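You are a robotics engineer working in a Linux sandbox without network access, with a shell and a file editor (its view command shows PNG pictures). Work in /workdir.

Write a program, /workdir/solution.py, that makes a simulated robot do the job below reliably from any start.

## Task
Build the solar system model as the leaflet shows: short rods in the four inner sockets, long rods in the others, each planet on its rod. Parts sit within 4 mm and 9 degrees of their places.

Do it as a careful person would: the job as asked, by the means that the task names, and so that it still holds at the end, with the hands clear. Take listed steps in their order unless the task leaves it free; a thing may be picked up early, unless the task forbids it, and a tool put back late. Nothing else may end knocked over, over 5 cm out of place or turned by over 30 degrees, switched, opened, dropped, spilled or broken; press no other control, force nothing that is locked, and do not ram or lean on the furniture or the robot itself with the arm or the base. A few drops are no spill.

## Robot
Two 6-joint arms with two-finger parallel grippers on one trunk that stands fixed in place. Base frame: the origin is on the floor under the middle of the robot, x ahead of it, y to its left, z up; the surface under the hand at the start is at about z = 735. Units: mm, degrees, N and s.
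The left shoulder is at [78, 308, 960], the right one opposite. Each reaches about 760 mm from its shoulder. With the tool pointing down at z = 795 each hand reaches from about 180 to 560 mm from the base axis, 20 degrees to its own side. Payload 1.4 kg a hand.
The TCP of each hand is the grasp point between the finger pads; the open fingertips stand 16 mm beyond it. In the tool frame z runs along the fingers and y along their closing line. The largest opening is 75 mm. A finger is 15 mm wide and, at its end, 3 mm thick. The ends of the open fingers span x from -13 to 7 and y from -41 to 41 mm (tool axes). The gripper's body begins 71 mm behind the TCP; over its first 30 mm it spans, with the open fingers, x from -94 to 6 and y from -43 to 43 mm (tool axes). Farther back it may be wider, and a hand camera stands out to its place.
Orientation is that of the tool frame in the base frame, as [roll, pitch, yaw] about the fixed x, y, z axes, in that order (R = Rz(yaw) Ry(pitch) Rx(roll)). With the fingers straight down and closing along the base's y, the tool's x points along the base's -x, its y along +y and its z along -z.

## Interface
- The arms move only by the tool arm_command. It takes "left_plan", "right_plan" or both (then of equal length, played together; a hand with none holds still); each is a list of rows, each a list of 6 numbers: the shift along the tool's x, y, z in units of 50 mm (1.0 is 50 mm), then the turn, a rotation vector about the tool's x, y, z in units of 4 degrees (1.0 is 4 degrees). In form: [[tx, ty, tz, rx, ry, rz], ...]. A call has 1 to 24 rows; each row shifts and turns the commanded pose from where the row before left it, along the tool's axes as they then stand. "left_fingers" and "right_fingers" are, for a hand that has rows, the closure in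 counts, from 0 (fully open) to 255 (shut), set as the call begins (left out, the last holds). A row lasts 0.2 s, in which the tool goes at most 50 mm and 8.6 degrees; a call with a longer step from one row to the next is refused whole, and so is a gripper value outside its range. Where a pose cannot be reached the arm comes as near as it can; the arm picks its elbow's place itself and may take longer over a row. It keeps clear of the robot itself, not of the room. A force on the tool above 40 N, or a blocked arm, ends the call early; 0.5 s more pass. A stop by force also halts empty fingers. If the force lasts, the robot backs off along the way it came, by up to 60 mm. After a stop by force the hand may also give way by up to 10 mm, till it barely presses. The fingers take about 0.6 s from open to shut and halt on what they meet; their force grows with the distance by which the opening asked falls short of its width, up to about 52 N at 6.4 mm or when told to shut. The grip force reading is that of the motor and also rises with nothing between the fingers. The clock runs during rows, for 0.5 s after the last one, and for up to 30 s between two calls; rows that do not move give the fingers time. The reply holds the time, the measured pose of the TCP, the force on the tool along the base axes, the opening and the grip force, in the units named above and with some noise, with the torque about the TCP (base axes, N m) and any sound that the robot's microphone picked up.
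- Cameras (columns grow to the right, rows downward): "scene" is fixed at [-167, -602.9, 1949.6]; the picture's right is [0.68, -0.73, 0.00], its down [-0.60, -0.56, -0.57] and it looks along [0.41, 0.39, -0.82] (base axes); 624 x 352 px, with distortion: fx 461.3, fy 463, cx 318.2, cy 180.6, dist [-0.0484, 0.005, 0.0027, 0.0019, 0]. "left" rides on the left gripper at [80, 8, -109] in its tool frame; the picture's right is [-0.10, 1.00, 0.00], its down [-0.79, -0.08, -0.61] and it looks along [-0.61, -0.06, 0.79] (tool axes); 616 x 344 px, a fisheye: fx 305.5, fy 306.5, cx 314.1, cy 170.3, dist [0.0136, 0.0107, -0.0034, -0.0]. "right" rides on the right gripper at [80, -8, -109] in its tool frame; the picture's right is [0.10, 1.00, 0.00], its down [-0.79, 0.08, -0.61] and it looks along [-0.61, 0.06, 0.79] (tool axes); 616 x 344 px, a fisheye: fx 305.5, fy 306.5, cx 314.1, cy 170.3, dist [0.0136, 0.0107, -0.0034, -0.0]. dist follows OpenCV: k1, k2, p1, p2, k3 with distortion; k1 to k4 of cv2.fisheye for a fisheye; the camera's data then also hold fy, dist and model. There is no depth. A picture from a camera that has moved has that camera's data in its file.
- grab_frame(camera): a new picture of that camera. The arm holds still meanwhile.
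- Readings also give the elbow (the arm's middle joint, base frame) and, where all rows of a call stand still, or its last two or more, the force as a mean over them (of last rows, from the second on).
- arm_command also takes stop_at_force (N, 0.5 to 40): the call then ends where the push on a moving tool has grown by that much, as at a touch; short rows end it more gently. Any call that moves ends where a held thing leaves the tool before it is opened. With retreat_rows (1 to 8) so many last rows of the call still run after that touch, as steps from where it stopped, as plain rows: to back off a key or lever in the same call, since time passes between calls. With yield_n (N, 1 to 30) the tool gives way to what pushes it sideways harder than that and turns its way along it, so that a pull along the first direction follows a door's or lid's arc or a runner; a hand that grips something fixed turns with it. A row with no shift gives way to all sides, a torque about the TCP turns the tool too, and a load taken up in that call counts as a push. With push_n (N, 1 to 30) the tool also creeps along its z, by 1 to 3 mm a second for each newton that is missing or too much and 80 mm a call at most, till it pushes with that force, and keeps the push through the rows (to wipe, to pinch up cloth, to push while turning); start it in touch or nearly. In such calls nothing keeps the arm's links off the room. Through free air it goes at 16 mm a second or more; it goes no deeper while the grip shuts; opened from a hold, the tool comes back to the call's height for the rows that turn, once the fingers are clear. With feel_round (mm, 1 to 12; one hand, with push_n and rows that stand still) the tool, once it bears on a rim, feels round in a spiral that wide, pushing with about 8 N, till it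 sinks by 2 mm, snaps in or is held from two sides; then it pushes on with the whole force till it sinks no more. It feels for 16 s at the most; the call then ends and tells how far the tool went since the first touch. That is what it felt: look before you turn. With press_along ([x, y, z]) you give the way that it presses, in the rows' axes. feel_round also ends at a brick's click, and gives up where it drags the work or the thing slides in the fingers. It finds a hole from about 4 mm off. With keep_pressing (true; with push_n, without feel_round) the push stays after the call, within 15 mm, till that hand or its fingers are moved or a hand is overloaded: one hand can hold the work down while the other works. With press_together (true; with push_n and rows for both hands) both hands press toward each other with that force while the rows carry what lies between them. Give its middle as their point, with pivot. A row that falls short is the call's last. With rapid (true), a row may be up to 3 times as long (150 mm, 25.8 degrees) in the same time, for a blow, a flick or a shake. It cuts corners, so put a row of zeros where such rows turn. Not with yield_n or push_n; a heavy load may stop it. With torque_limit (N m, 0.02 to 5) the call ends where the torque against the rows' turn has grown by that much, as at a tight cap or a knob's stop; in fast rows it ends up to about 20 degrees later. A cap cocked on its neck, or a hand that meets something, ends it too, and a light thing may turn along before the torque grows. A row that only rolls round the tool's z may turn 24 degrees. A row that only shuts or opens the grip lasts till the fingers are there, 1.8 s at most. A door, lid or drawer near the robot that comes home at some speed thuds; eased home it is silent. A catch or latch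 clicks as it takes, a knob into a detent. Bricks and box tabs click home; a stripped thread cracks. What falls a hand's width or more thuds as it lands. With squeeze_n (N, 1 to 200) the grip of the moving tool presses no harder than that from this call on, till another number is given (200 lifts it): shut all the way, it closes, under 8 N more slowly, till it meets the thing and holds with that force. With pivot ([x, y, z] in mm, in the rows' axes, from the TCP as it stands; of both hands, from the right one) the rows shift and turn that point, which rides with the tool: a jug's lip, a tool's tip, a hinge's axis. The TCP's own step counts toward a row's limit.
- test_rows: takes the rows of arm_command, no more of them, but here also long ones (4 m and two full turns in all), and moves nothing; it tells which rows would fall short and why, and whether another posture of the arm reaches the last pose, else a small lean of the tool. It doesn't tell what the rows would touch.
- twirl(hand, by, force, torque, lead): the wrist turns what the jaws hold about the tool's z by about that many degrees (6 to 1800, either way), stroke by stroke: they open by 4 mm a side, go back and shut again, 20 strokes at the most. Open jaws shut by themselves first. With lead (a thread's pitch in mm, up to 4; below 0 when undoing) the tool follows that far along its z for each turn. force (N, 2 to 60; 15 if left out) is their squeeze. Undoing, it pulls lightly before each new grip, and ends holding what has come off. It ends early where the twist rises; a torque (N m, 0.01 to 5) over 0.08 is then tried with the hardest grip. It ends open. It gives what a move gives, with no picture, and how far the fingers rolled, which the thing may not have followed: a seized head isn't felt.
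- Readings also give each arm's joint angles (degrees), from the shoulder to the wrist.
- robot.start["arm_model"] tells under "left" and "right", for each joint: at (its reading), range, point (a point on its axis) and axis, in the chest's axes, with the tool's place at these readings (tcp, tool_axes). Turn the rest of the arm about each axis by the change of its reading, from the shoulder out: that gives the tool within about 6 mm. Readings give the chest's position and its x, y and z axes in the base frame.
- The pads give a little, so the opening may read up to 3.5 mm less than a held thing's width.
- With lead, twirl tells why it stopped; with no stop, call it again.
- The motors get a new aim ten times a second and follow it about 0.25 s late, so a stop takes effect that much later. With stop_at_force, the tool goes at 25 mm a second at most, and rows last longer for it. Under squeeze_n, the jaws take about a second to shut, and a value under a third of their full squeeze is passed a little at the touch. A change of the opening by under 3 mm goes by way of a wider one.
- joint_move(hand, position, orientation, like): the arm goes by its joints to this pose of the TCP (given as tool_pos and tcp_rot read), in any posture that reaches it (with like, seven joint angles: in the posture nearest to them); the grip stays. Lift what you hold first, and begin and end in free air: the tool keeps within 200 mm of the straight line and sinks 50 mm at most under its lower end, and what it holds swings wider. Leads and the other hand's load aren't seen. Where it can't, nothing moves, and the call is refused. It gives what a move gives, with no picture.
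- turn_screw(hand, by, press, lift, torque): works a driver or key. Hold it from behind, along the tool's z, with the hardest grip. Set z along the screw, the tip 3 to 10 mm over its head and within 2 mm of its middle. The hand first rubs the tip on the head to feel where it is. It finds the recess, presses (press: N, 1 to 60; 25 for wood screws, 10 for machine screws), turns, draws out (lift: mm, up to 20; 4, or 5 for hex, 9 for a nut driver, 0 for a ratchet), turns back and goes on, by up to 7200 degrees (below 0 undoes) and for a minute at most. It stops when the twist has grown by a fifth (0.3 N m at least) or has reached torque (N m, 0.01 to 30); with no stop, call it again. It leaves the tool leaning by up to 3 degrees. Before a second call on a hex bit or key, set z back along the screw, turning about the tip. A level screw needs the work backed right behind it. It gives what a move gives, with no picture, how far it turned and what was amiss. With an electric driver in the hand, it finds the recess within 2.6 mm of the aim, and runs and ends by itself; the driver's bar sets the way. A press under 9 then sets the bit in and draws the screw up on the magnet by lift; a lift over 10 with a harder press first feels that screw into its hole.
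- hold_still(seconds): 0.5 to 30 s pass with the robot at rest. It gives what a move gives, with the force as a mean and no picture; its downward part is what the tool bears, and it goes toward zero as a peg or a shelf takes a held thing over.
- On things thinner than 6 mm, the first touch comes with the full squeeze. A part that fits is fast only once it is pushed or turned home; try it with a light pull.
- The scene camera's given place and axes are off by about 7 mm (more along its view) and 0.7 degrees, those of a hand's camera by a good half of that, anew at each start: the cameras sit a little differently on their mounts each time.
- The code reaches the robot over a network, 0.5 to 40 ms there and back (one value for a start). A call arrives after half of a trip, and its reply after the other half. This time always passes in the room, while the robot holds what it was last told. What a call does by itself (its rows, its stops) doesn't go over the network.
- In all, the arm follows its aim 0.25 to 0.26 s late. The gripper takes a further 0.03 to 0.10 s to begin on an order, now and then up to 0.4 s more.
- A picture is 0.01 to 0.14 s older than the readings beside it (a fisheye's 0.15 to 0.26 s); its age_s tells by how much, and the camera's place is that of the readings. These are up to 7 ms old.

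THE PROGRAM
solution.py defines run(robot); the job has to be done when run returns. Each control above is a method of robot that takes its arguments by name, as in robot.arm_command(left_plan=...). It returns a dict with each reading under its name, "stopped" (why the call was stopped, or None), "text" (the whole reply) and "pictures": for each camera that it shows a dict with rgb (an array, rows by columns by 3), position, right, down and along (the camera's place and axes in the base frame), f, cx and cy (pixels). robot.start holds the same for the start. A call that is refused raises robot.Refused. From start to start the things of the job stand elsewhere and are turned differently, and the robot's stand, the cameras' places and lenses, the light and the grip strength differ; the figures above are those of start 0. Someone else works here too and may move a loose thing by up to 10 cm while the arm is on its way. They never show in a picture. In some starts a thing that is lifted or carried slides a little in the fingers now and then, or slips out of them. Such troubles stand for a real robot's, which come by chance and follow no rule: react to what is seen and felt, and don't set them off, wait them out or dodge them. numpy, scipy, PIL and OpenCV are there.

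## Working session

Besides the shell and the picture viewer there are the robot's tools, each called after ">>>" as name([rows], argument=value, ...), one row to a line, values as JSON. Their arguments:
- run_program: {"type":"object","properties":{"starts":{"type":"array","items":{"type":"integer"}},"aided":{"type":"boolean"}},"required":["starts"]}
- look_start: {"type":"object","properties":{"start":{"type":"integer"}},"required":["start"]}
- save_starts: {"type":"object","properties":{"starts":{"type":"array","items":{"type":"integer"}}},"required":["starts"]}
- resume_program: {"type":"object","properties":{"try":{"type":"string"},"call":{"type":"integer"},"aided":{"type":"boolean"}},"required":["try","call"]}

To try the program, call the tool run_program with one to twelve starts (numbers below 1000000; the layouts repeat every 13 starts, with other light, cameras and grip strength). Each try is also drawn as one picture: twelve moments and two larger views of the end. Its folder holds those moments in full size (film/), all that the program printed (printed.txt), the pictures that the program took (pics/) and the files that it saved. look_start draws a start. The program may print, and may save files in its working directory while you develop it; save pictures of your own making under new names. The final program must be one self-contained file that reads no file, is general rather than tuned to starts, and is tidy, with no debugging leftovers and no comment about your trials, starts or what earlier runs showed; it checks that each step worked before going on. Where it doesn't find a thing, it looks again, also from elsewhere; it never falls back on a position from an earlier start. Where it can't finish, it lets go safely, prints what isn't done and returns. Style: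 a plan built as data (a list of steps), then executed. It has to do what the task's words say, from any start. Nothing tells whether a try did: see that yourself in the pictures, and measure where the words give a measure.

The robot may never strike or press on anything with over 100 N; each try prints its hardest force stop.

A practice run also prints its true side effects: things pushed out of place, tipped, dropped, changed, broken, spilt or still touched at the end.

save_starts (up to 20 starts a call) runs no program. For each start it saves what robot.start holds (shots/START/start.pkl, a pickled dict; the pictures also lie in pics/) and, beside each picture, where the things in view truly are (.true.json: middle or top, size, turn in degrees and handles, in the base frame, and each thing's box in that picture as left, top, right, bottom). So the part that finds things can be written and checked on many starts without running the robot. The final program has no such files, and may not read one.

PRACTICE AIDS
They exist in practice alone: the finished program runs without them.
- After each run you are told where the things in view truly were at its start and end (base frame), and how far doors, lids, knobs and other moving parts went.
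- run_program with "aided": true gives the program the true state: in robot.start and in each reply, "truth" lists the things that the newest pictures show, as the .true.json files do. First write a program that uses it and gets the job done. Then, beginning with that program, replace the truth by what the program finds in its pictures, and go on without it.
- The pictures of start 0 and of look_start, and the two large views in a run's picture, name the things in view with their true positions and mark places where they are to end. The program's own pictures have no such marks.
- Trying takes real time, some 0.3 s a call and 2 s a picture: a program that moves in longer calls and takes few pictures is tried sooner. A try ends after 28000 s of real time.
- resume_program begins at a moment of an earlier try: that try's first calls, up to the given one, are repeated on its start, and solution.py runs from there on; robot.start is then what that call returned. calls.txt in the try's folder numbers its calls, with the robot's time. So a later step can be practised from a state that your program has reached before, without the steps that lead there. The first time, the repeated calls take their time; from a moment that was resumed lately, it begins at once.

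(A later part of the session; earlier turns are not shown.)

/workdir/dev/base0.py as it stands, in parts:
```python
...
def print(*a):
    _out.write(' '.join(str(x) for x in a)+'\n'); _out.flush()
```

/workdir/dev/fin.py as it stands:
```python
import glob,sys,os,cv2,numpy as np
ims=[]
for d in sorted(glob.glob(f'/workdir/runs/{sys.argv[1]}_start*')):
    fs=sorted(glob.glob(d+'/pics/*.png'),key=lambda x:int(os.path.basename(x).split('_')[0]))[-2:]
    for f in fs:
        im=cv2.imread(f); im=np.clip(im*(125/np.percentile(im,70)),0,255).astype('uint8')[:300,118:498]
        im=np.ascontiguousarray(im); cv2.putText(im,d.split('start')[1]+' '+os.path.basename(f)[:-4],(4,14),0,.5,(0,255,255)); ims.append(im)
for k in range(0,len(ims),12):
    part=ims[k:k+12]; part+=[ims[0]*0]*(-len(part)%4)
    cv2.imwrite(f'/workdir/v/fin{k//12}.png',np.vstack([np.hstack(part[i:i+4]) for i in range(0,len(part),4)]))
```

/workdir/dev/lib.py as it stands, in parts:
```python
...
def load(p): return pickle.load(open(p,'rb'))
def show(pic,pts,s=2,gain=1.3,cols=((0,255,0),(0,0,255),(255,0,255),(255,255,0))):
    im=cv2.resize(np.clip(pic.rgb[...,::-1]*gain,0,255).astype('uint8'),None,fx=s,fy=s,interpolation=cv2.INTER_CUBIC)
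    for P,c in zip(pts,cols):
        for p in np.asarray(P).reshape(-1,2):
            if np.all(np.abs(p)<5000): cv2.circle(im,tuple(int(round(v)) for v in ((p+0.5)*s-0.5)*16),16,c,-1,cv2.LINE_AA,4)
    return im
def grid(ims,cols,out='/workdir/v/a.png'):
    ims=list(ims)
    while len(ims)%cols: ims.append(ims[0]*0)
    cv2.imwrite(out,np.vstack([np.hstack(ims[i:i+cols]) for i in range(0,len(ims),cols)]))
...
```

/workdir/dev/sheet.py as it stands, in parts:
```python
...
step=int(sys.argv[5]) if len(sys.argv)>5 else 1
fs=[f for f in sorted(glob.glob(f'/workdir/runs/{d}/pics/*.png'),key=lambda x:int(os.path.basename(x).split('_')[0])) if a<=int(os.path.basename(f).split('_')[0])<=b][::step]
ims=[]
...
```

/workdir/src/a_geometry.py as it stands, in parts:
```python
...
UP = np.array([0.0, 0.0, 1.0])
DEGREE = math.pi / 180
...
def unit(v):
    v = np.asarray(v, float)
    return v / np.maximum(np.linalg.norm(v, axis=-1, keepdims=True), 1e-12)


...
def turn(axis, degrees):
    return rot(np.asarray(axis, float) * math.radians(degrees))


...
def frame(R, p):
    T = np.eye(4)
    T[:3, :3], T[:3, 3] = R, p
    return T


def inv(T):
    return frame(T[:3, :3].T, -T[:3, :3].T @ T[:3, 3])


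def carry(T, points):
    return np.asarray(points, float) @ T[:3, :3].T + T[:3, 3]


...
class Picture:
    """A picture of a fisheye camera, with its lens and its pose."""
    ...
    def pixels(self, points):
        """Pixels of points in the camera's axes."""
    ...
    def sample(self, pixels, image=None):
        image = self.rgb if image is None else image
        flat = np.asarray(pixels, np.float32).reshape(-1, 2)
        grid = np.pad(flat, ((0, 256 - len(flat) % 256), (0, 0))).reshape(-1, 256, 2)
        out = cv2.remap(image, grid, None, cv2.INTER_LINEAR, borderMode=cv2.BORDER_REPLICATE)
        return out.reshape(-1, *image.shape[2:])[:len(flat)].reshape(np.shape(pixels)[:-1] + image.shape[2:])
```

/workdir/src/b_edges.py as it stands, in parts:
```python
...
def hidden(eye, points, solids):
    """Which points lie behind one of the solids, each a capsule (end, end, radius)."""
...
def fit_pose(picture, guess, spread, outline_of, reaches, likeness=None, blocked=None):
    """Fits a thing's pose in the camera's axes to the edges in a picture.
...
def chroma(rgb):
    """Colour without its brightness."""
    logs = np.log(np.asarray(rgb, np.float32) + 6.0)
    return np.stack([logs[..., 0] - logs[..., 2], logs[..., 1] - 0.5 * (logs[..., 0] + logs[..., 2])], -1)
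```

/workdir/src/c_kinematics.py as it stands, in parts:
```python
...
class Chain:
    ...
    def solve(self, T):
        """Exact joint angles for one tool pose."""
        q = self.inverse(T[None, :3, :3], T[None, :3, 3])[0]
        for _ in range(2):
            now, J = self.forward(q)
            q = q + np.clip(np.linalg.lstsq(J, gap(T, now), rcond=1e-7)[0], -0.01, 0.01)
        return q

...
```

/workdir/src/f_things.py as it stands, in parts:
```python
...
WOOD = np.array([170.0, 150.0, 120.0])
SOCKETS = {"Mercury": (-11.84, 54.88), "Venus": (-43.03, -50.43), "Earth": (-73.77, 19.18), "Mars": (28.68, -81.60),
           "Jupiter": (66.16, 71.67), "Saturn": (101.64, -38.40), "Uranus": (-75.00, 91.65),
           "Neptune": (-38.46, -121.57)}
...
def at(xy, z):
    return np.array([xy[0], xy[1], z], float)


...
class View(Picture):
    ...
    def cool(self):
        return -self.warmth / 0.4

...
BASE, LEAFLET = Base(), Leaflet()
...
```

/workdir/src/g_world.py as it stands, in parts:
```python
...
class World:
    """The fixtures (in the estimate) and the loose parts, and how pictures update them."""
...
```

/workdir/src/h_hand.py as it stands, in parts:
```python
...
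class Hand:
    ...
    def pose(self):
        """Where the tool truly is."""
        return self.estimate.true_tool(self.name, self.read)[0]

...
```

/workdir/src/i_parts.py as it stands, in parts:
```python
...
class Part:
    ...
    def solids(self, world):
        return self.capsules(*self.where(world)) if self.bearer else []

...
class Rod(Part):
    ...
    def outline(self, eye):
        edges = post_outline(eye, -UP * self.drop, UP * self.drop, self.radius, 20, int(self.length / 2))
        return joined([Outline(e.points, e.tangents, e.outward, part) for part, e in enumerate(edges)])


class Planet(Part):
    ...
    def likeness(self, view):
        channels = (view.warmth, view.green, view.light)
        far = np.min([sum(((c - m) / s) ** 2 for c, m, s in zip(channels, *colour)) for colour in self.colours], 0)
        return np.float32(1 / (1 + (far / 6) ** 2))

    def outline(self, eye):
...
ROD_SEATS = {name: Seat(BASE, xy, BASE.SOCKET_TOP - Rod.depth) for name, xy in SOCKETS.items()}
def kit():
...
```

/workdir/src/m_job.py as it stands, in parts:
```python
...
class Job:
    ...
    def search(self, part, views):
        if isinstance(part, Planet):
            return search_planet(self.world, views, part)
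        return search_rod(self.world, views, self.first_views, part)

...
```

```bash
cd /workdir; cat > dev/nep.py <<'E'
exec(open('/workdir/dev/lib.py').read())
import json,types
from PIL import Image
class V(View):
    def __init__(s,f):
        d=json.load(open(f[:-4]+'.json')); d['rgb']=np.array(Image.open(f).convert('RGB'))
        Picture.__init__(s,d); s.raw=s.rgb
        flat=s.raw.reshape(-1,3); w=flat[(flat[:,0]>flat[:,2]*1.1)&(flat[:,0]<flat[:,2]*2.2)&(flat.sum(1)>np.median(flat.sum(1)))]
        s.rgb=(s.raw*WOOD/np.median(w,0)).astype('float32')
        sm=cv2.GaussianBlur(s.rgb,(0,0),.7); s.warmth,s.green=np.moveaxis(chroma(sm),-1,0).copy(); s.light=np.log((sm.mean(2)+6)/np.float32(WOOD.mean()+6))
        s.blocked=np.zeros(s.rgb.shape[:2],'float32'); s._grain=None
        m=np.zeros_like(s.blocked); cv2.fillPoly(m,[np.array([[314,140],[400,260],[440,344],[190,344],[230,260]])],1); s.blocked=m
W=types.SimpleNamespace(place=lambda v:v)
_,PL=kit()
seat={n:at(SOCKETS[n],ROD_SEATS[n].point[2]+(60 if i<4 else 95)-11+PL[n].drop) for i,n in enumerate(SOCKETS)}
sol=BASE.solids()+[(seat[n],seat[n],PL[n].radius) for n in SOCKETS]
def base_outline(eye,sockets=True):
    o=BASE.outline(eye,sockets); return o[~hidden(eye,o.points,sol)]
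ims=[]
for d in sorted(glob.glob(f'/workdir/runs/{sys.argv[1]}_start*')):
    fs=sorted(glob.glob(d+'/pics/*.png'),key=lambda x:int(os.path.basename(x).split('_')[0]))[-2:]
    rays={n:[] for n in SOCKETS}; sh=[]
    for f in fs:
        v=V(f); T=World.search(W,[v],BASE)[1]; g=inv(v.pose)@T
        sp=np.diag([15.]*3+[3*DEGREE]*3)**2
        g=fit_pose(v,g,sp,lambda e:BASE.outline(e,False),(24,16,12,8,6,4,3,2),v.cool(),v.blocked).pose
        best=max(np.arange(0,360,1.),key=lambda y:sum(float(v.sample(v.pixels(carry(g@frame(turn(UP,y),np.zeros(3)),seat[n][None])),cv2.GaussianBlur(L,(0,0),4))[0]) for n,L in LK)) if (LK:=[(n,PL[n].likeness(v)) for n in ('Earth','Mars','Uranus','Jupiter')]) else 0
        g=g@frame(turn(UP,best),np.zeros(3))
        fit=fit_pose(v,g,np.diag([4.]*3+[2*DEGREE]*3)**2,base_outline,(8,6,4,3,2),v.cool(),v.blocked); g=fit.pose; sh.append(fit.share)
        pts=[v.pixels(carry(g,base_outline(inv(g)[:3,3]).points))]
        for n in ('Uranus','Neptune','Jupiter'):
            p=PL[n]; G=g@frame(np.eye(3),seat[n])
            b=fit_pose(v,G,np.diag([6.]*3+[1e-4]*3)**2,p.outline,(8,5,3,2),None,v.blocked)
            if b.hits>25:
                R=np.kron(np.eye(2),g[:3,:3]); I=(R.T@b.information@R)[:3,:3]; x=carry(inv(g),b.pose[:3,3])
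                s_=unit(x-inv(g)[:3,3]); I=(np.eye(3)-np.outer(s_,s_))/.5**2+np.outer(s_,s_)/5**2
                rays[n].append((I,x))
        pts.append(np.vstack([v.pixels(carry(g@frame(np.eye(3),seat[n]),PL[n].outline(inv(g)[:3,3]-seat[n]).points)) for n in ('Neptune',)]))
        c=pts[1].mean(0); im=show(v,[[],pts[1][::3]],s=3,gain=1.1); im=cv2.getRectSubPix(im,(240,240),tuple(map(float,(c+.5)*3)))
        cv2.putText(im,d[-4:],(4,14),0,.5,(0,255,255)); ims.append(im)
    out=''
    for n in ('Neptune','Uranus','Jupiter'):
        if rays[n]: out+=f' {n}({len(rays[n])}) {np.linalg.solve(sum(I for I,x in rays[n]),sum(I@x for I,x in rays[n]))-seat[n]}'
    print(d[-4:],np.array(sh),out)
grid(ims,8,'/workdir/v/nep.png'); print({n:round(735+seat[n][2],1) for n in seat})
E
python dev/nep.py 029
```

```text
1300 [0.88 0.65]  Neptune(1) [ 0.01 -2.78 -0.56] Uranus(1) [3.14 3.15 0.24] Jupiter(1) [-0.76  0.15  0.18]
1301 [0.89 0.86]  Neptune(1) [ 0.17 -1.57 -0.93] Uranus(1) [-0.26  0.05  0.23] Jupiter(1) [-0.91  0.2   0.43]
1302 [0.91 0.89]  Neptune(1) [ 0.03 -2.11 -1.46] Uranus(1) [-0.49  1.26 -0.51] Jupiter(1) [-0.23  0.31  0.22]
1303 [0.89 0.85]  Neptune(2) [-0.82 -0.29 -0.4 ] Uranus(1) [-0.59  0.02  0.07] Jupiter(1) [-0.36  0.35 -0.28]
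1304 [0.84 0.85]  Neptune(1) [ 0.99 -3.02 -1.78] Uranus(1) [-0.27  0.6  -0.41] Jupiter(1) [-0.88  0.43  0.23]
1305 [0.91 0.86]  Neptune(1) [-0.14 -2.03 -1.35] Uranus(1) [-0.56  0.15 -0.3 ] Jupiter(1) [-0.37  0.13 -0.11]
1306 [0.9  0.85]  Neptune(1) [-0.3  -2.27 -1.42] Uranus(1) [-1.14  0.08 -0.26] Jupiter(1) [-0.52  0.19 -0.1 ]
1307 [0.91 0.86]  Neptune(1) [ 0.06 -2.47 -1.56] Uranus(1) [-0.55  0.14 -0.17] Jupiter(1) [-0.51  0.08 -0.09]
1308 [0.89 0.89]  Neptune(1) [-0.2  -0.94 -0.87] Uranus(1) [-0.75  1.02 -0.75] Jupiter(1) [-0.26 -0.11 -0.26]
1309 [0.87 0.87]  Neptune(1) [-0.16 -3.24 -1.91] Uranus(1) [-0.33  0.31 -0.28] Jupiter(1) [-0.24  0.8  -0.47]
1310 [0.9 0.9]  Neptune(1) [ 0.04 -2.51 -1.71] Uranus(1) [-0.51 -0.2   0.18] Jupiter(1) [-0.51  0.39 -0.28]
1311 [0.88 0.86]  Neptune(1) [ 0.53 -2.12 -1.07] Uranus(1) [-0.37  0.59 -0.31] Jupiter(1) [-0.07  0.74 -0.05]
{'Mercury': np.float64(811.7), 'Venus': np.float64(815.8), 'Earth': np.float64(816.4), 'Mars': np.float64(813.5), 'Jupiter': np.float64(861.0), 'Saturn': np.float64(855.7), 'Uranus': np.float64(854.1), 'Neptune': np.float64(853.6)}
```

View /workdir/v/nep.png

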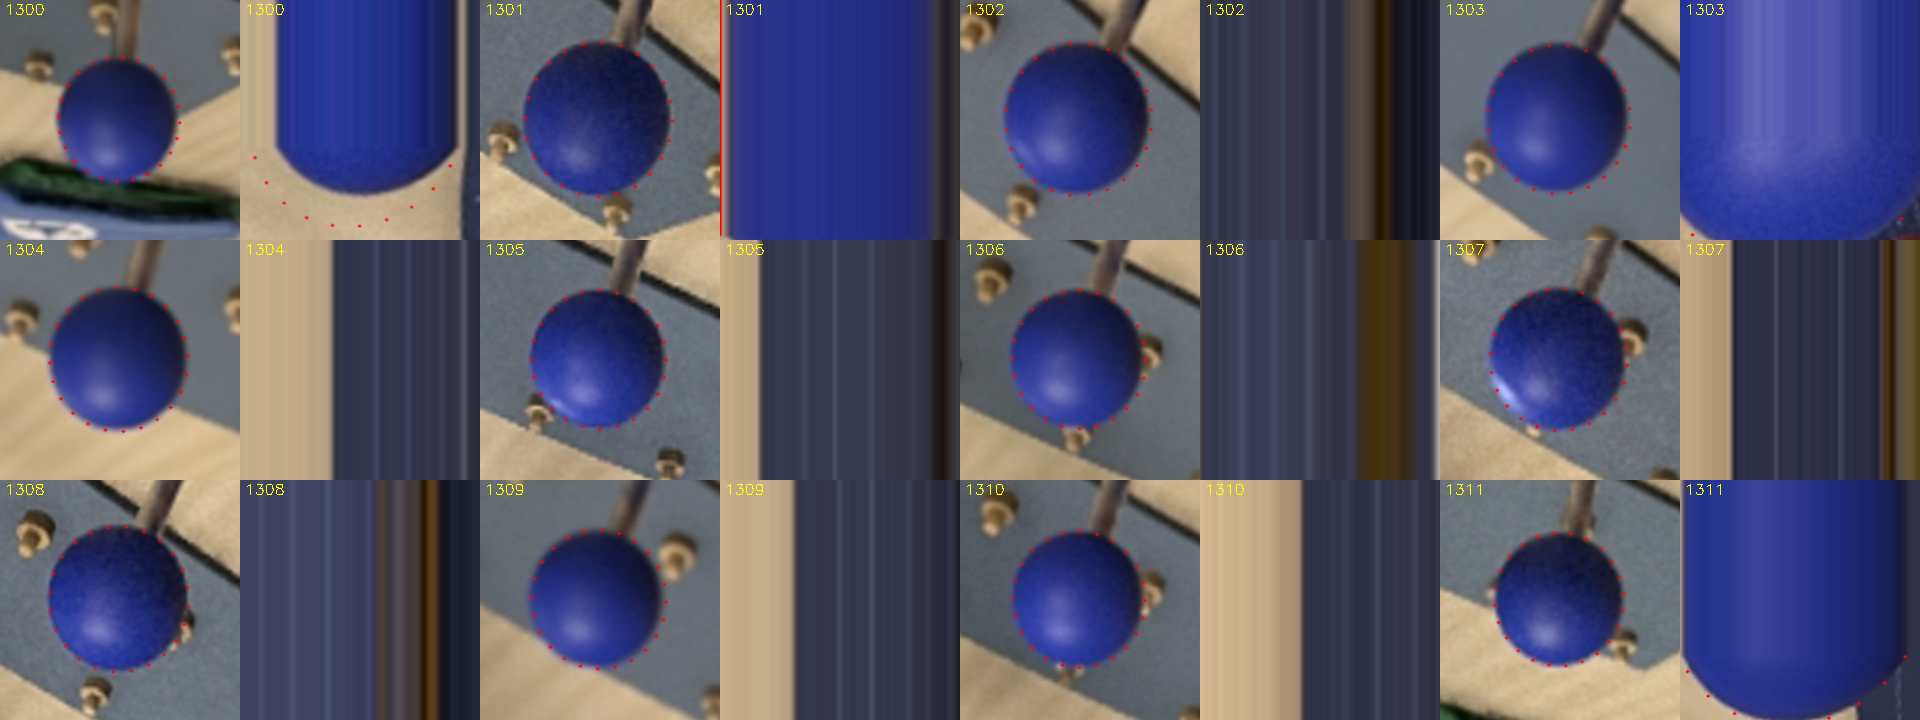

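>>> run_program(starts=[1312,26012,26000,39002,52003,65004,78005,91006,104007,117008,130009,143010])

```text
start 1312: the program ran to its end; ended at 1094 s after 591 calls; force stops 0; side effects: none; picture: runs/030_start1312/film.png
truly, at the start (base frame, mm): solar system base middle [416.0, 64.0, 766.0], turned -89.0 degrees; short rod middle [311.0, 332.0, 773.0], turned -94.0 degrees; small grey planet middle [237.0, -80.0, 746.0], turned -82.0 degrees; short rod middle [307.0, 272.0, 773.0], turned -94.0 degrees; cream planet middle [456.0, -254.0, 758.0], turned -179.0 degrees; short rod middle [371.0, 328.0, 773.0], turned -94.0 degrees; blue and green planet middle [246.0, -329.0, 750.0], turned -99.0 degrees; short rod middle [367.0, 268.0, 773.0], turned -94.0 degrees; red planet middle [292.0, -154.0, 756.0], turned -26.0 degrees; long rod middle [431.0, 324.0, 790.0], turned -94.0 degrees; striped orange planet middle [576.0, -106.0, 759.0], turned 142.0 degrees; long rod middle [427.0, 264.0, 790.0], turned -94.0 degrees; ringed yellow planet middle [531.0, -297.0, 762.0], turned -135.0 degrees; long rod middle [491.0, 320.0, 790.0], turned -94.0 degrees; teal planet middle [304.0, -248.0, 761.0], turned -169.0 degrees; long rod middle [486.0, 260.0, 790.0], turned -94.0 degrees
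truly, at the end (base frame, mm): solar system base middle [416.0, 64.0, 766.0], turned -89.0 degrees; short rod middle [400.0, 118.0, 783.0], turned -134.0 degrees; small grey planet middle [400.0, 118.0, 813.0], turned -33.0 degrees; short rod middle [377.0, 11.0, 783.0], turned -129.0 degrees; cream planet middle [377.0, 11.0, 817.0], turned -145.0 degrees; short rod middle [450.0, -15.0, 783.0], turned -135.0 degrees; blue and green planet middle [342.0, 78.0, 817.0], turned 25.0 degrees; short rod middle [342.0, 78.0, 783.0], turned -124.0 degrees; red planet middle [450.0, -15.0, 815.0], turned -42.0 degrees; long rod middle [519.0, 33.0, 800.0], turned -125.0 degrees; striped orange planet middle [477.0, 139.0, 861.0], turned -5.0 degrees; long rod middle [335.0, 150.0, 800.0], turned -114.0 degrees; ringed yellow planet middle [519.0, 33.0, 856.0], turned -50.0 degrees; long rod middle [477.0, 139.0, 800.0], turned -115.0 degrees; teal planet middle [335.0, 149.0, 855.0], turned 81.0 degrees; long rod middle [386.0, -60.0, 800.0], turned -134.0 degrees
The model is built.

start 26012: the program ran to its end; ended at 1055 s after 561 calls; force stops 0; side effects: none; picture: runs/030_start26012/film.png
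truly, at the start (base frame, mm): solar system base middle [416.0, 64.0, 766.0], turned -89.0 degrees; short rod middle [311.0, 332.0, 773.0], turned -94.0 degrees; small grey planet middle [237.0, -80.0, 746.0], turned -82.0 degrees; short rod middle [307.0, 272.0, 773.0], turned -94.0 degrees; cream planet middle [456.0, -254.0, 758.0], turned -179.0 degrees; short rod middle [371.0, 328.0, 773.0], turned -94.0 degrees; blue and green planet middle [246.0, -329.0, 750.0], turned -99.0 degrees; short rod middle [367.0, 268.0, 773.0], turned -94.0 degrees; red planet middle [292.0, -154.0, 756.0], turned -26.0 degrees; long rod middle [431.0, 324.0, 790.0], turned -94.0 degrees; striped orange planet middle [576.0, -106.0, 759.0], turned 142.0 degrees; long rod middle [427.0, 264.0, 790.0], turned -94.0 degrees; ringed yellow planet middle [531.0, -297.0, 762.0], turned -135.0 degrees; long rod middle [491.0, 320.0, 790.0], turned -94.0 degrees; teal planet middle [304.0, -248.0, 761.0], turned -169.0 degrees; long rod middle [486.0, 260.0, 790.0], turned -94.0 degrees
truly, at the end (base frame, mm): solar system base middle [416.0, 64.0, 766.0], turned -89.0 degrees; short rod middle [400.0, 117.0, 783.0], turned -134.0 degrees; small grey planet middle [401.0, 117.0, 813.0], turned -41.0 degrees; short rod middle [377.0, 11.0, 783.0], turned -128.0 degrees; cream planet middle [377.0, 11.0, 817.0], turned -145.0 degrees; short rod middle [450.0, -15.0, 783.0], turned -135.0 degrees; blue and green planet middle [341.0, 78.0, 817.0], turned 35.0 degrees; short rod middle [341.0, 78.0, 783.0], turned -124.0 degrees; red planet middle [450.0, -15.0, 815.0], turned -42.0 degrees; long rod middle [520.0, 33.0, 800.0], turned -125.0 degrees; striped orange planet middle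 [477.0, 139.0, 861.0], turned 160.0 degrees; long rod middle [335.0, 150.0, 800.0], turned -114.0 degrees; ringed yellow planet middle [519.0, 33.0, 856.0], turned -45.0 degrees; long rod middle [477.0, 139.0, 800.0], turned -115.0 degrees; teal planet middle [335.0, 149.0, 855.0], turned 82.0 degrees; long rod middle [386.0, -60.0, 800.0], turned -134.0 degrees
Mercury on its rod: the fingers did not close on the Mercury
The model is built.

start 26000: the program ran to its end; ended at 1003 s after 560 calls; force stops 0; side effects: none; picture: runs/030_start26000/film.png
truly, at the start (base frame, mm): solar system base middle [468.0, -73.0, 766.0], turned -87.0 degrees; short rod middle [363.0, 181.0, 773.0], turned -86.0 degrees; small grey planet middle [384.0, -384.0, 754.0], turned -58.0 degrees; short rod middle [367.0, 121.0, 773.0], turned -86.0 degrees; cream planet middle [481.0, -335.0, 766.0], turned -94.0 degrees; short rod middle [422.0, 185.0, 773.0], turned -86.0 degrees; blue and green planet middle [297.0, -435.0, 758.0], turned -39.0 degrees; short rod middle [427.0, 125.0, 773.0], turned -86.0 degrees; red planet middle [335.0, -355.0, 756.0], turned 4.0 degrees; long rod middle [482.0, 189.0, 790.0], turned -86.0 degrees; striped orange planet middle [598.0, -189.0, 760.0], turned -19.0 degrees; long rod middle [487.0, 129.0, 790.0], turned -86.0 degrees; ringed yellow planet middle [486.0, -444.0, 762.0], turned 90.0 degrees; long rod middle [542.0, 194.0, 790.0], turned -86.0 degrees; teal planet middle [282.0, -241.0, 753.0], turned 5.0 degrees; long rod middle [546.0, 134.0, 790.0], turned -86.0 degrees
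truly, at the end (base frame, mm): solar system base middle [468.0, -73.0, 766.0], turned -87.0 degrees; short rod middle [450.0, -20.0, 783.0], turned -106.0 degrees; small grey planet middle [450.0, -20.0, 813.0], turned -2.0 degrees; short rod middle [430.0, -127.0, 783.0], turned -111.0 degrees; cream planet middle [430.0, -127.0, 817.0], turned -59.0 degrees; short rod middle [392.0, -61.0, 783.0], turned -130.0 degrees; blue and green planet middle [392.0, -61.0, 817.0], turned -24.0 degrees; short rod middle [504.0, -151.0, 783.0], turned -121.0 degrees; red planet middle [504.0, -151.0, 815.0], turned 59.0 degrees; long rod middle [384.0, 11.0, 800.0], turned -116.0 degrees; striped orange planet middle [526.0, 4.0, 861.0], turned 131.0 degrees; long rod middle [572.0, -101.0, 800.0], turned -107.0 degrees; ringed yellow planet middle [572.0, -101.0, 856.0], turned 130.0 degrees; long rod middle [441.0, -197.0, 800.0], turned -140.0 degrees; teal planet middle [384.0, 10.0, 855.0], turned -1.0 degrees; long rod middle [526.0, 4.0, 800.0], turned -96.0 degrees
The model is built.

start 39002: the program ran to its end; ended at 852 s after 481 calls; force stops 0; side effects: none; picture: runs/030_start39002/film.png
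truly, at the start (base frame, mm): solar system base middle [464.0, 70.0, 766.0], turned -95.0 degrees; short rod middle [372.0, 348.0, 773.0], turned -97.0 degrees; small grey planet middle [343.0, -299.0, 754.0], turned 41.0 degrees; short rod middle [365.0, 288.0, 773.0], turned -97.0 degrees; cream planet middle [647.0, -233.0, 750.0], turned -51.0 degrees; short rod middle [432.0, 341.0, 773.0], turned -97.0 degrees; blue and green planet middle [361.0, -216.0, 758.0], turned 127.0 degrees; short rod middle [424.0, 281.0, 773.0], turned -97.0 degrees; red planet middle [323.0, -120.0, 748.0], turned -81.0 degrees; long rod middle [491.0, 333.0, 790.0], turned -97.0 degrees; striped orange planet middle [545.0, -146.0, 768.0], turned 75.0 degrees; long rod middle [484.0, 274.0, 790.0], turned -97.0 degrees; ringed yellow planet middle [535.0, -339.0, 754.0], turned 45.0 degrees; long rod middle [551.0, 326.0, 790.0], turned -97.0 degrees; teal planet middle [397.0, -155.0, 761.0], turned -151.0 degrees; long rod middle [544.0, 266.0, 790.0], turned -97.0 degrees
truly, at the end (base frame, mm): solar system base middle [464.0, 70.0, 766.0], turned -95.0 degrees; short rod middle [454.0, 125.0, 783.0], turned -131.0 degrees; small grey planet middle [454.0, 125.0, 813.0], turned 116.0 degrees; short rod middle [419.0, 21.0, 783.0], turned -137.0 degrees; cream planet middle [419.0, 21.0, 817.0], turned -21.0 degrees; short rod middle [490.0, -12.0, 783.0], turned -141.0 degrees; blue and green planet middle [391.0, 92.0, 817.0], turned 153.0 degrees; short rod middle [391.0, 92.0, 783.0], turned -134.0 degrees; red planet middle [490.0, -12.0, 815.0], turned -130.0 degrees; long rod middle [421.0, -50.0, 800.0], turned -148.0 degrees; striped orange planet middle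 [532.0, 139.0, 861.0], turned -121.0 degrees; long rod middle [563.0, 28.0, 800.0], turned -128.0 degrees; ringed yellow planet middle [563.0, 28.0, 856.0], turned 130.0 degrees; long rod middle [532.0, 139.0, 800.0], turned -118.0 degrees; teal planet middle [392.0, 164.0, 855.0], turned -1.0 degrees; long rod middle [392.0, 164.0, 800.0], turned -118.0 degrees
The model is built.

start 52003: the program ran to its end; ended at 1419 s after 726 calls; force stops 0; side effects: none; picture: runs/030_start52003/film.png
truly, at the start (base frame, mm): solar system base middle [474.0, 104.0, 766.0], turned -90.0 degrees; short rod middle [362.0, 400.0, 773.0], turned -91.0 degrees; small grey planet middle [277.0, -1.0, 746.0], turned -135.0 degrees; short rod middle [360.0, 340.0, 773.0], turned -91.0 degrees; cream planet middle [537.0, -300.0, 750.0], turned -107.0 degrees; short rod middle [422.0, 398.0, 773.0], turned -91.0 degrees; blue and green planet middle [280.0, -170.0, 750.0], turned -171.0 degrees; short rod middle [420.0, 338.0, 773.0], turned -91.0 degrees; red planet middle [336.0, -181.0, 756.0], turned -148.0 degrees; long rod middle [482.0, 397.0, 790.0], turned -91.0 degrees; striped orange planet middle [628.0, -228.0, 760.0], turned -164.0 degrees; long rod middle [480.0, 337.0, 790.0], turned -91.0 degrees; ringed yellow planet middle [463.0, -107.0, 763.0], turned 12.0 degrees; long rod middle [542.0, 396.0, 790.0], turned -91.0 degrees; teal planet middle [376.0, -349.0, 753.0], turned 125.0 degrees; long rod middle [540.0, 336.0, 790.0], turned -91.0 degrees
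truly, at the end (base frame, mm): solar system base middle [474.0, 104.0, 766.0], turned -90.0 degrees; short rod middle [459.0, 158.0, 783.0], turned -141.0 degrees; small grey planet middle [459.0, 158.0, 813.0], turned -100.0 degrees; short rod middle [433.0, 52.0, 783.0], turned -136.0 degrees; cream planet middle [433.0, 52.0, 817.0], turned -66.0 degrees; short rod middle [505.0, 24.0, 783.0], turned -140.0 degrees; blue and green planet middle [399.0, 121.0, 817.0], turned -45.0 degrees; short rod middle [399.0, 120.0, 783.0], turned -117.0 degrees; red planet middle [505.0, 24.0, 815.0], turned -118.0 degrees; long rod middle [576.0, 70.0, 800.0], turned -127.0 degrees; striped orange planet middle [536.0, 178.0, 861.0], turned -19.0 degrees; long rod middle [395.0, 192.0, 800.0], turned -116.0 degrees; ringed yellow planet middle [576.0, 71.0, 856.0], turned -175.0 degrees; long rod middle [536.0, 178.0, 800.0], turned -116.0 degrees; teal planet middle [395.0, 192.0, 855.0], turned 92.0 degrees; long rod middle [440.0, -18.0, 800.0], turned -142.0 degrees
Saturn on its rod: the fingers did not close on the Saturn
The model is built.

start 65004: the program ran to its end; ended at 1190 s after 646 calls; force stops 0; side effects: none; picture: runs/030_start65004/film.png
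truly, at the start (base frame, mm): solar system base middle [496.0, 3.0, 766.0], turned -99.0 degrees; short rod middle [398.0, 289.0, 773.0], turned -90.0 degrees; small grey planet middle [464.0, -382.0, 746.0], turned -17.0 degrees; short rod middle [398.0, 229.0, 773.0], turned -90.0 degrees; cream planet middle [713.0, -220.0, 750.0], turned 120.0 degrees; short rod middle [458.0, 288.0, 773.0], turned -90.0 degrees; blue and green planet middle [351.0, -244.0, 758.0], turned -106.0 degrees; short rod middle [458.0, 228.0, 773.0], turned -90.0 degrees; red planet middle [365.0, -191.0, 756.0], turned -83.0 degrees; long rod middle [518.0, 288.0, 790.0], turned -90.0 degrees; striped orange planet middle [633.0, -371.0, 760.0], turned 149.0 degrees; long rod middle [518.0, 228.0, 790.0], turned -90.0 degrees; ringed yellow planet middle [525.0, -262.0, 762.0], turned -171.0 degrees; long rod middle [578.0, 287.0, 790.0], turned -90.0 degrees; teal planet middle [406.0, -391.0, 753.0], turned -76.0 degrees; long rod middle [578.0, 227.0, 790.0], turned -90.0 degrees
truly, at the end (base frame, mm): solar system base middle [496.0, 3.0, 766.0], turned -99.0 degrees; short rod middle [516.0, -81.0, 783.0], turned -125.0 degrees; small grey planet middle [490.0, 59.0, 813.0], turned 33.0 degrees; short rod middle [424.0, 30.0, 783.0], turned -116.0 degrees; cream planet middle [448.0, -42.0, 817.0], turned -155.0 degrees; short rod middle [448.0, -42.0, 783.0], turned -130.0 degrees; blue and green planet middle [424.0, 30.0, 817.0], turned -76.0 degrees; short rod middle [489.0, 59.0, 783.0], turned -120.0 degrees; red planet middle [516.0, -80.0, 815.0], turned -118.0 degrees; long rod middle [431.0, 101.0, 800.0], turned -121.0 degrees; striped orange planet middle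 [569.0, 67.0, 861.0], turned 62.0 degrees; long rod middle [568.0, 67.0, 800.0], turned -106.0 degrees; ringed yellow planet middle [592.0, -46.0, 856.0], turned 176.0 degrees; long rod middle [445.0, -113.0, 800.0], turned -136.0 degrees; teal planet middle [431.0, 101.0, 855.0], turned 169.0 degrees; long rod middle [592.0, -45.0, 800.0], turned -115.0 degrees
Jupiter on its rod: the Jupiter is not where it was
The model is built.

start 78005: the program ran to its end; ended at 812 s after 462 calls; force stops 0; side effects: none; picture: runs/030_start78005/film.png
truly, at the start (base frame, mm): solar system base middle [374.0, -17.0, 766.0], turned -91.0 degrees; short rod middle [301.0, 242.0, 773.0], turned -91.0 degrees; small grey planet middle [282.0, -437.0, 746.0], turned 73.0 degrees; short rod middle [301.0, 182.0, 773.0], turned -91.0 degrees; cream planet middle [415.0, -252.0, 758.0], turned -170.0 degrees; short rod middle [361.0, 241.0, 773.0], turned -91.0 degrees; blue and green planet middle [251.0, -348.0, 758.0], turned -19.0 degrees; short rod middle [361.0, 181.0, 773.0], turned -91.0 degrees; red planet middle [230.0, -257.0, 748.0], turned 142.0 degrees; long rod middle [421.0, 241.0, 790.0], turned -91.0 degrees; striped orange planet middle [509.0, -277.0, 776.0], turned -90.0 degrees; long rod middle [421.0, 181.0, 790.0], turned -91.0 degrees; ringed yellow planet middle [494.0, -445.0, 754.0], turned 169.0 degrees; long rod middle [481.0, 240.0, 790.0], turned -91.0 degrees; teal planet middle [337.0, -258.0, 761.0], turned 6.0 degrees; long rod middle [481.0, 180.0, 790.0], turned -91.0 degrees
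truly, at the end (base frame, mm): solar system base middle [374.0, -17.0, 766.0], turned -91.0 degrees; short rod middle [361.0, 37.0, 783.0], turned -121.0 degrees; small grey planet middle [361.0, 37.0, 813.0], turned 128.0 degrees; short rod middle [332.0, -68.0, 783.0], turned -122.0 degrees; cream planet middle [332.0, -68.0, 817.0], turned -65.0 degrees; short rod middle [300.0, 1.0, 783.0], turned -132.0 degrees; blue and green planet middle [300.0, 1.0, 817.0], turned 96.0 degrees; short rod middle [404.0, -97.0, 783.0], turned -121.0 degrees; red planet middle [404.0, -97.0, 815.0], turned -123.0 degrees; long rod middle [438.0, 56.0, 800.0], turned -111.0 degrees; striped orange planet middle [438.0, 56.0, 861.0], turned -45.0 degrees; long rod middle [297.0, 73.0, 800.0], turned -112.0 degrees; ringed yellow planet middle [476.0, -53.0, 856.0], turned -101.0 degrees; long rod middle [476.0, -53.0, 800.0], turned -121.0 degrees; teal planet middle [297.0, 73.0, 855.0], turned 76.0 degrees; long rod middle [338.0, -139.0, 800.0], turned -128.0 degrees
The model is built.

start 91006: the program ran to its end; ended at 1036 s after 569 calls; force stops 0; side effects: none; picture: runs/030_start91006/film.png
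truly, at the start (base frame, mm): solar system base middle [363.0, 22.0, 766.0], turned -91.0 degrees; short rod middle [254.0, 294.0, 773.0], turned -95.0 degrees; small grey planet middle [223.0, -379.0, 746.0], turned 52.0 degrees; short rod middle [249.0, 234.0, 773.0], turned -95.0 degrees; cream planet middle [385.0, -196.0, 758.0], turned -86.0 degrees; short rod middle [314.0, 289.0, 773.0], turned -95.0 degrees; blue and green planet middle [216.0, -293.0, 758.0], turned 140.0 degrees; short rod middle [309.0, 229.0, 773.0], turned -95.0 degrees; red planet middle [174.0, -238.0, 748.0], turned 161.0 degrees; long rod middle [373.0, 284.0, 790.0], turned -95.0 degrees; striped orange planet middle [512.0, -391.0, 760.0], turned 135.0 degrees; long rod middle [368.0, 224.0, 790.0], turned -95.0 degrees; ringed yellow planet middle [387.0, -389.0, 754.0], turned -65.0 degrees; long rod middle [433.0, 279.0, 790.0], turned -95.0 degrees; teal planet middle [259.0, -223.0, 761.0], turned 28.0 degrees; long rod middle [428.0, 219.0, 790.0], turned -95.0 degrees
truly, at the end (base frame, mm): solar system base middle [363.0, 22.0, 766.0], turned -91.0 degrees; short rod middle [321.0, -30.0, 783.0], turned -125.0 degrees; small grey planet middle [349.0, 76.0, 813.0], turned 77.0 degrees; short rod middle [349.0, 76.0, 783.0], turned -110.0 degrees; cream planet middle [321.0, -29.0, 817.0], turned -101.0 degrees; short rod middle [394.0, -58.0, 783.0], turned -121.0 degrees; blue and green planet middle [289.0, 39.0, 817.0], turned -49.0 degrees; short rod middle [289.0, 39.0, 783.0], turned -76.0 degrees; red planet middle [394.0, -59.0, 815.0], turned 101.0 degrees; long rod middle [465.0, -13.0, 800.0], turned -130.0 degrees; striped orange planet middle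 [426.0, 95.0, 861.0], turned -161.0 degrees; long rod middle [328.0, -100.0, 800.0], turned -139.0 degrees; ringed yellow planet middle [465.0, -13.0, 856.0], turned 29.0 degrees; long rod middle [285.0, 111.0, 800.0], turned -136.0 degrees; teal planet middle [285.0, 111.0, 855.0], turned 168.0 degrees; long rod middle [426.0, 95.0, 800.0], turned -114.0 degrees
The model is built.

start 104007: the program ran to its end; ended at 1270 s after 655 calls; force stops 0; side effects: none; picture: runs/030_start104007/film.png
truly, at the start (base frame, mm): solar system base middle [411.0, 51.0, 766.0], turned -91.0 degrees; short rod middle [319.0, 359.0, 773.0], turned -96.0 degrees; small grey planet middle [278.0, -353.0, 746.0], turned -32.0 degrees; short rod middle [313.0, 299.0, 773.0], turned -96.0 degrees; cream planet middle [560.0, -236.0, 750.0], turned -106.0 degrees; short rod middle [378.0, 353.0, 773.0], turned -96.0 degrees; blue and green planet middle [219.0, -297.0, 750.0], turned -176.0 degrees; short rod middle [372.0, 293.0, 773.0], turned -96.0 degrees; red planet middle [259.0, -175.0, 756.0], turned -55.0 degrees; long rod middle [438.0, 347.0, 790.0], turned -96.0 degrees; striped orange planet middle [472.0, -156.0, 768.0], turned 47.0 degrees; long rod middle [432.0, 287.0, 790.0], turned -96.0 degrees; ringed yellow planet middle [433.0, -263.0, 770.0], turned -90.0 degrees; long rod middle [498.0, 341.0, 790.0], turned -96.0 degrees; teal planet middle [338.0, -152.0, 761.0], turned -169.0 degrees; long rod middle [492.0, 281.0, 790.0], turned -96.0 degrees
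truly, at the end (base frame, mm): solar system base middle [411.0, 51.0, 766.0], turned -91.0 degrees; short rod middle [370.0, 0.0, 783.0], turned -149.0 degrees; small grey planet middle [397.0, 106.0, 813.0], turned 79.0 degrees; short rod middle [397.0, 106.0, 783.0], turned -126.0 degrees; cream planet middle [370.0, 0.0, 817.0], turned -61.0 degrees; short rod middle [443.0, -29.0, 783.0], turned -136.0 degrees; blue and green planet middle [337.0, 68.0, 817.0], turned -100.0 degrees; short rod middle [337.0, 68.0, 783.0], turned -137.0 degrees; red planet middle [442.0, -29.0, 815.0], turned 69.0 degrees; long rod middle [333.0, 140.0, 800.0], turned -136.0 degrees; striped orange planet middle [474.0, 125.0, 861.0], turned 73.0 degrees; long rod middle [474.0, 125.0, 800.0], turned -121.0 degrees; ringed yellow planet middle [513.0, 17.0, 856.0], turned -65.0 degrees; long rod middle [377.0, -71.0, 800.0], turned -156.0 degrees; teal planet middle [333.0, 140.0, 855.0], turned -139.0 degrees; long rod middle [513.0, 17.0, 800.0], turned -127.0 degrees
The model is built.

start 117008: the program ran to its end; ended at 802 s after 449 calls; force stops 0; side effects: none; picture: runs/030_start117008/film.png
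truly, at the start (base frame, mm): solar system base middle [406.0, 79.0, 766.0], turned -93.0 degrees; short rod middle [316.0, 342.0, 773.0], turned -89.0 degrees; small grey planet middle [309.0, -222.0, 754.0], turned 30.0 degrees; short rod middle [317.0, 282.0, 773.0], turned -89.0 degrees; cream planet middle [564.0, -257.0, 750.0], turned 72.0 degrees; short rod middle [376.0, 343.0, 773.0], turned -89.0 degrees; blue and green planet middle [258.0, -270.0, 758.0], turned 107.0 degrees; short rod middle [377.0, 283.0, 773.0], turned -89.0 degrees; red planet middle [232.0, -333.0, 748.0], turned -59.0 degrees; long rod middle [436.0, 344.0, 790.0], turned -89.0 degrees; striped orange planet middle [541.0, -152.0, 768.0], turned -178.0 degrees; long rod middle [437.0, 284.0, 790.0], turned -89.0 degrees; ringed yellow planet middle [542.0, -334.0, 754.0], turned -6.0 degrees; long rod middle [496.0, 346.0, 790.0], turned -89.0 degrees; teal planet middle [250.0, -120.0, 753.0], turned 129.0 degrees; long rod middle [497.0, 286.0, 790.0], turned -89.0 degrees
truly, at the end (base frame, mm): solar system base middle [406.0, 79.0, 766.0], turned -93.0 degrees; short rod middle [395.0, 134.0, 783.0], turned -129.0 degrees; small grey planet middle [395.0, 134.0, 813.0], turned 46.0 degrees; short rod middle [363.0, 30.0, 783.0], turned -130.0 degrees; cream planet middle [363.0, 30.0, 817.0], turned 122.0 degrees; short rod middle [434.0, -2.0, 783.0], turned -138.0 degrees; blue and green planet middle [333.0, 99.0, 817.0], turned -129.0 degrees; short rod middle [333.0, 99.0, 783.0], turned -124.0 degrees; red planet middle [434.0, -2.0, 815.0], turned 131.0 degrees; long rod middle [332.0, 171.0, 800.0], turned -124.0 degrees; striped orange planet middle [472.0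, 150.0, 861.0], turned -148.0 degrees; long rod middle [507.0, 40.0, 800.0], turned -119.0 degrees; ringed yellow planet middle [507.0, 41.0, 856.0], turned 64.0 degrees; long rod middle [367.0, -41.0, 800.0], turned -149.0 degrees; teal planet middle [332.0, 171.0, 855.0], turned -175.0 degrees; long rod middle [472.0, 150.0, 800.0], turned -108.0 degrees
The model is built.

start 130009: the program ran to its end; ended at 810 s after 461 calls; force stops 0; side effects: none; picture: runs/030_start130009/film.png
truly, at the start (base frame, mm): solar system base middle [412.0, 37.0, 766.0], turned -90.0 degrees; short rod middle [309.0, 353.0, 773.0], turned -95.0 degrees; small grey planet middle [233.0, -258.0, 746.0], turned -129.0 degrees; short rod middle [304.0, 293.0, 773.0], turned -95.0 degrees; cream planet middle [523.0, -282.0, 758.0], turned 26.0 degrees; short rod middle [369.0, 348.0, 773.0], turned -95.0 degrees; blue and green planet middle [260.0, -320.0, 750.0], turned 78.0 degrees; short rod middle [364.0, 288.0, 773.0], turned -95.0 degrees; red planet middle [258.0, -204.0, 756.0], turned 140.0 degrees; long rod middle [429.0, 343.0, 790.0], turned -95.0 degrees; striped orange planet middle [509.0, -177.0, 776.0], turned -90.0 degrees; long rod middle [423.0, 283.0, 790.0], turned -95.0 degrees; ringed yellow planet middle [525.0, -356.0, 754.0], turned 13.0 degrees; long rod middle [488.0, 338.0, 790.0], turned -95.0 degrees; teal planet middle [354.0, -146.0, 761.0], turned -2.0 degrees; long rod middle [483.0, 278.0, 790.0], turned -95.0 degrees
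truly, at the end (base frame, mm): solar system base middle [412.0, 37.0, 766.0], turned -90.0 degrees; short rod middle [372.0, -15.0, 783.0], turned -151.0 degrees; small grey planet middle [397.0, 91.0, 813.0], turned 31.0 degrees; short rod middle [397.0, 91.0, 783.0], turned -126.0 degrees; cream planet middle [372.0, -15.0, 817.0], turned 100.0 degrees; short rod middle [445.0, -42.0, 783.0], turned -136.0 degrees; blue and green planet middle [338.0, 52.0, 817.0], turned -142.0 degrees; short rod middle [338.0, 52.0, 783.0], turned -136.0 degrees; red planet middle [445.0, -43.0, 815.0], turned 110.0 degrees; long rod middle [333.0, 124.0, 800.0], turned -140.0 degrees; striped orange planet middle [474.0, 112.0, 861.0], turned -54.0 degrees; long rod middle [474.0, 111.0, 800.0], turned -122.0 degrees; ringed yellow planet middle [515.0, 4.0, 856.0], turned 54.0 degrees; long rod middle [380.0, -86.0, 800.0], turned -145.0 degrees; teal planet middle [333.0, 124.0, 855.0], turned -125.0 degrees; long rod middle [515.0, 4.0, 800.0], turned -131.0 degrees
The model is built.

start 143010: the program ran to its end; ended at 725 s after 417 calls; force stops 0; side effects: none; picture: runs/030_start143010/film.png
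truly, at the start (base frame, mm): solar system base middle [409.0, -24.0, 766.0], turned -91.0 degrees; short rod middle [309.0, 253.0, 773.0], turned -94.0 degrees; small grey planet middle [322.0, -444.0, 746.0], turned 78.0 degrees; short rod middle [304.0, 194.0, 773.0], turned -94.0 degrees; cream planet middle [408.0, -214.0, 750.0], turned 67.0 degrees; short rod middle [368.0, 249.0, 773.0], turned -94.0 degrees; blue and green planet middle [255.0, -317.0, 758.0], turned -113.0 degrees; short rod middle [364.0, 189.0, 773.0], turned -94.0 degrees; red planet middle [227.0, -237.0, 748.0], turned -147.0 degrees; long rod middle [428.0, 244.0, 790.0], turned -94.0 degrees; striped orange planet middle [526.0, -300.0, 768.0], turned -179.0 degrees; long rod middle [424.0, 184.0, 790.0], turned -94.0 degrees; ringed yellow planet middle [455.0, -459.0, 754.0], turned 167.0 degrees; long rod middle [488.0, 240.0, 790.0], turned -94.0 degrees; teal planet middle [352.0, -301.0, 761.0], turned -137.0 degrees; long rod middle [483.0, 180.0, 790.0], turned -94.0 degrees
truly, at the end (base frame, mm): solar system base middle [409.0, -24.0, 766.0], turned -91.0 degrees; short rod middle [395.0, 30.0, 783.0], turned -124.0 degrees; small grey planet middle [395.0, 30.0, 813.0], turned 163.0 degrees; short rod middle [367.0, -75.0, 783.0], turned -120.0 degrees; cream planet middle [368.0, -76.0, 817.0], turned 12.0 degrees; short rod middle [334.0, -7.0, 783.0], turned -134.0 degrees; blue and green planet middle [334.0, -7.0, 817.0], turned -8.0 degrees; short rod middle [440.0, -104.0, 783.0], turned -119.0 degrees; red planet middle [440.0, -104.0, 815.0], turned -37.0 degrees; long rod middle [472.0, 50.0, 800.0], turned -114.0 degrees; striped orange planet middle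 [472.0, 50.0, 861.0], turned -119.0 degrees; long rod middle [331.0, 65.0, 800.0], turned -114.0 degrees; ringed yellow planet middle [511.0, -59.0, 856.0], turned -142.0 degrees; long rod middle [511.0, -58.0, 800.0], turned -124.0 degrees; teal planet middle [330.0, 65.0, 855.0], turned -138.0 degrees; long rod middle [375.0, -146.0, 800.0], turned -130.0 degrees
The model is built.
```

```bash
cd /workdir; python dev/nep.py 030; python dev/fin.py 030; md5sum solution.py; for d in runs/030_start*; do cmp $d/solution.py solution.py; done
```

```text
4007 [0.88 0.86]  Neptune(1) [ 0.17 -3.15 -1.84] Uranus(1) [-0.66  0.63 -0.33] Jupiter(1) [-0.28  0.26 -0.2 ]
7008 [0.9  0.87]  Neptune(1) [-0.13 -1.62 -1.08] Uranus(1) [-0.5   1.11 -0.59] Jupiter(1) [-0.28  0.4  -0.2 ]
0009 [0.93 0.82]  Neptune(1) [-0.47 -1.24 -0.66] Uranus(1) [-0.73  1.15 -0.51] Jupiter(1) [-0.39  0.28 -0.02]
1312 [0.91 0.85]  Neptune(1) [-0.13 -2.24 -1.52] Uranus(1) [-0.48  0.39 -0.31] Jupiter(1) [-0.48  0.22 -0.1 ]
3010 [0.88 0.89]  Neptune(1) [-0.26 -2.74 -1.45] Uranus(1) [-0.9  -0.06  0.12] Jupiter(1) [-0.14  0.66 -0.19]
6000 [0.89 0.56]  Neptune(1) [-0.18 -2.54 -0.58] Uranus(1) [ 1.71  2.4  -0.68] Jupiter(1) [-0.81  0.33  0.17]
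6012 [0.87 0.85]  Neptune(1) [-0.24 -2.35 -1.44] Uranus(1) [-0.46  0.68 -0.46] Jupiter(1) [-0.35  0.6  -0.14]
9002 [0.87 0.84]  Neptune(1) [-0.4  -2.6  -1.72] Uranus(1) [-0.4   1.58 -0.74] Jupiter(1) [-0.29  0.45 -0.37]
2003 [0.89 0.84]  Neptune(2) [-0.63 -0.55 -0.32] Uranus(1) [-0.36  0.19 -0.04] Jupiter(1) [-0.83  0.12  0.2 ]
5004 [0.89 0.88]  Neptune(1) [ 0.23 -2.66 -1.58] Uranus(1) [-0.27  0.53 -0.5 ] Jupiter(1) [-0.5   0.19  0.18]
8005 [0.9  0.89]  Neptune(1) [-0.11 -1.67 -1.14] Uranus(1) [-0.95  0.51 -0.51] Jupiter(1) [-0.32 -0.01 -0.46]
1006 [0.92 0.88]  Neptune(1) [ 0.09 -1.52 -1.07] Uranus(1) [-0.78 -0.26  0.2 ] Jupiter(1) [-0.54 -0.27 -0.  ]
{'Mercury': np.float64(811.7), 'Venus': np.float64(815.8), 'Earth': np.float64(816.4), 'Mars': np.float64(813.5), 'Jupiter': np.float64(861.0), 'Saturn': np.float64(855.7), 'Uranus': np.float64(854.1), 'Neptune': np.float64(853.6)}
fbd5bba8781951979a069d9b88d096b2  solution.py
```

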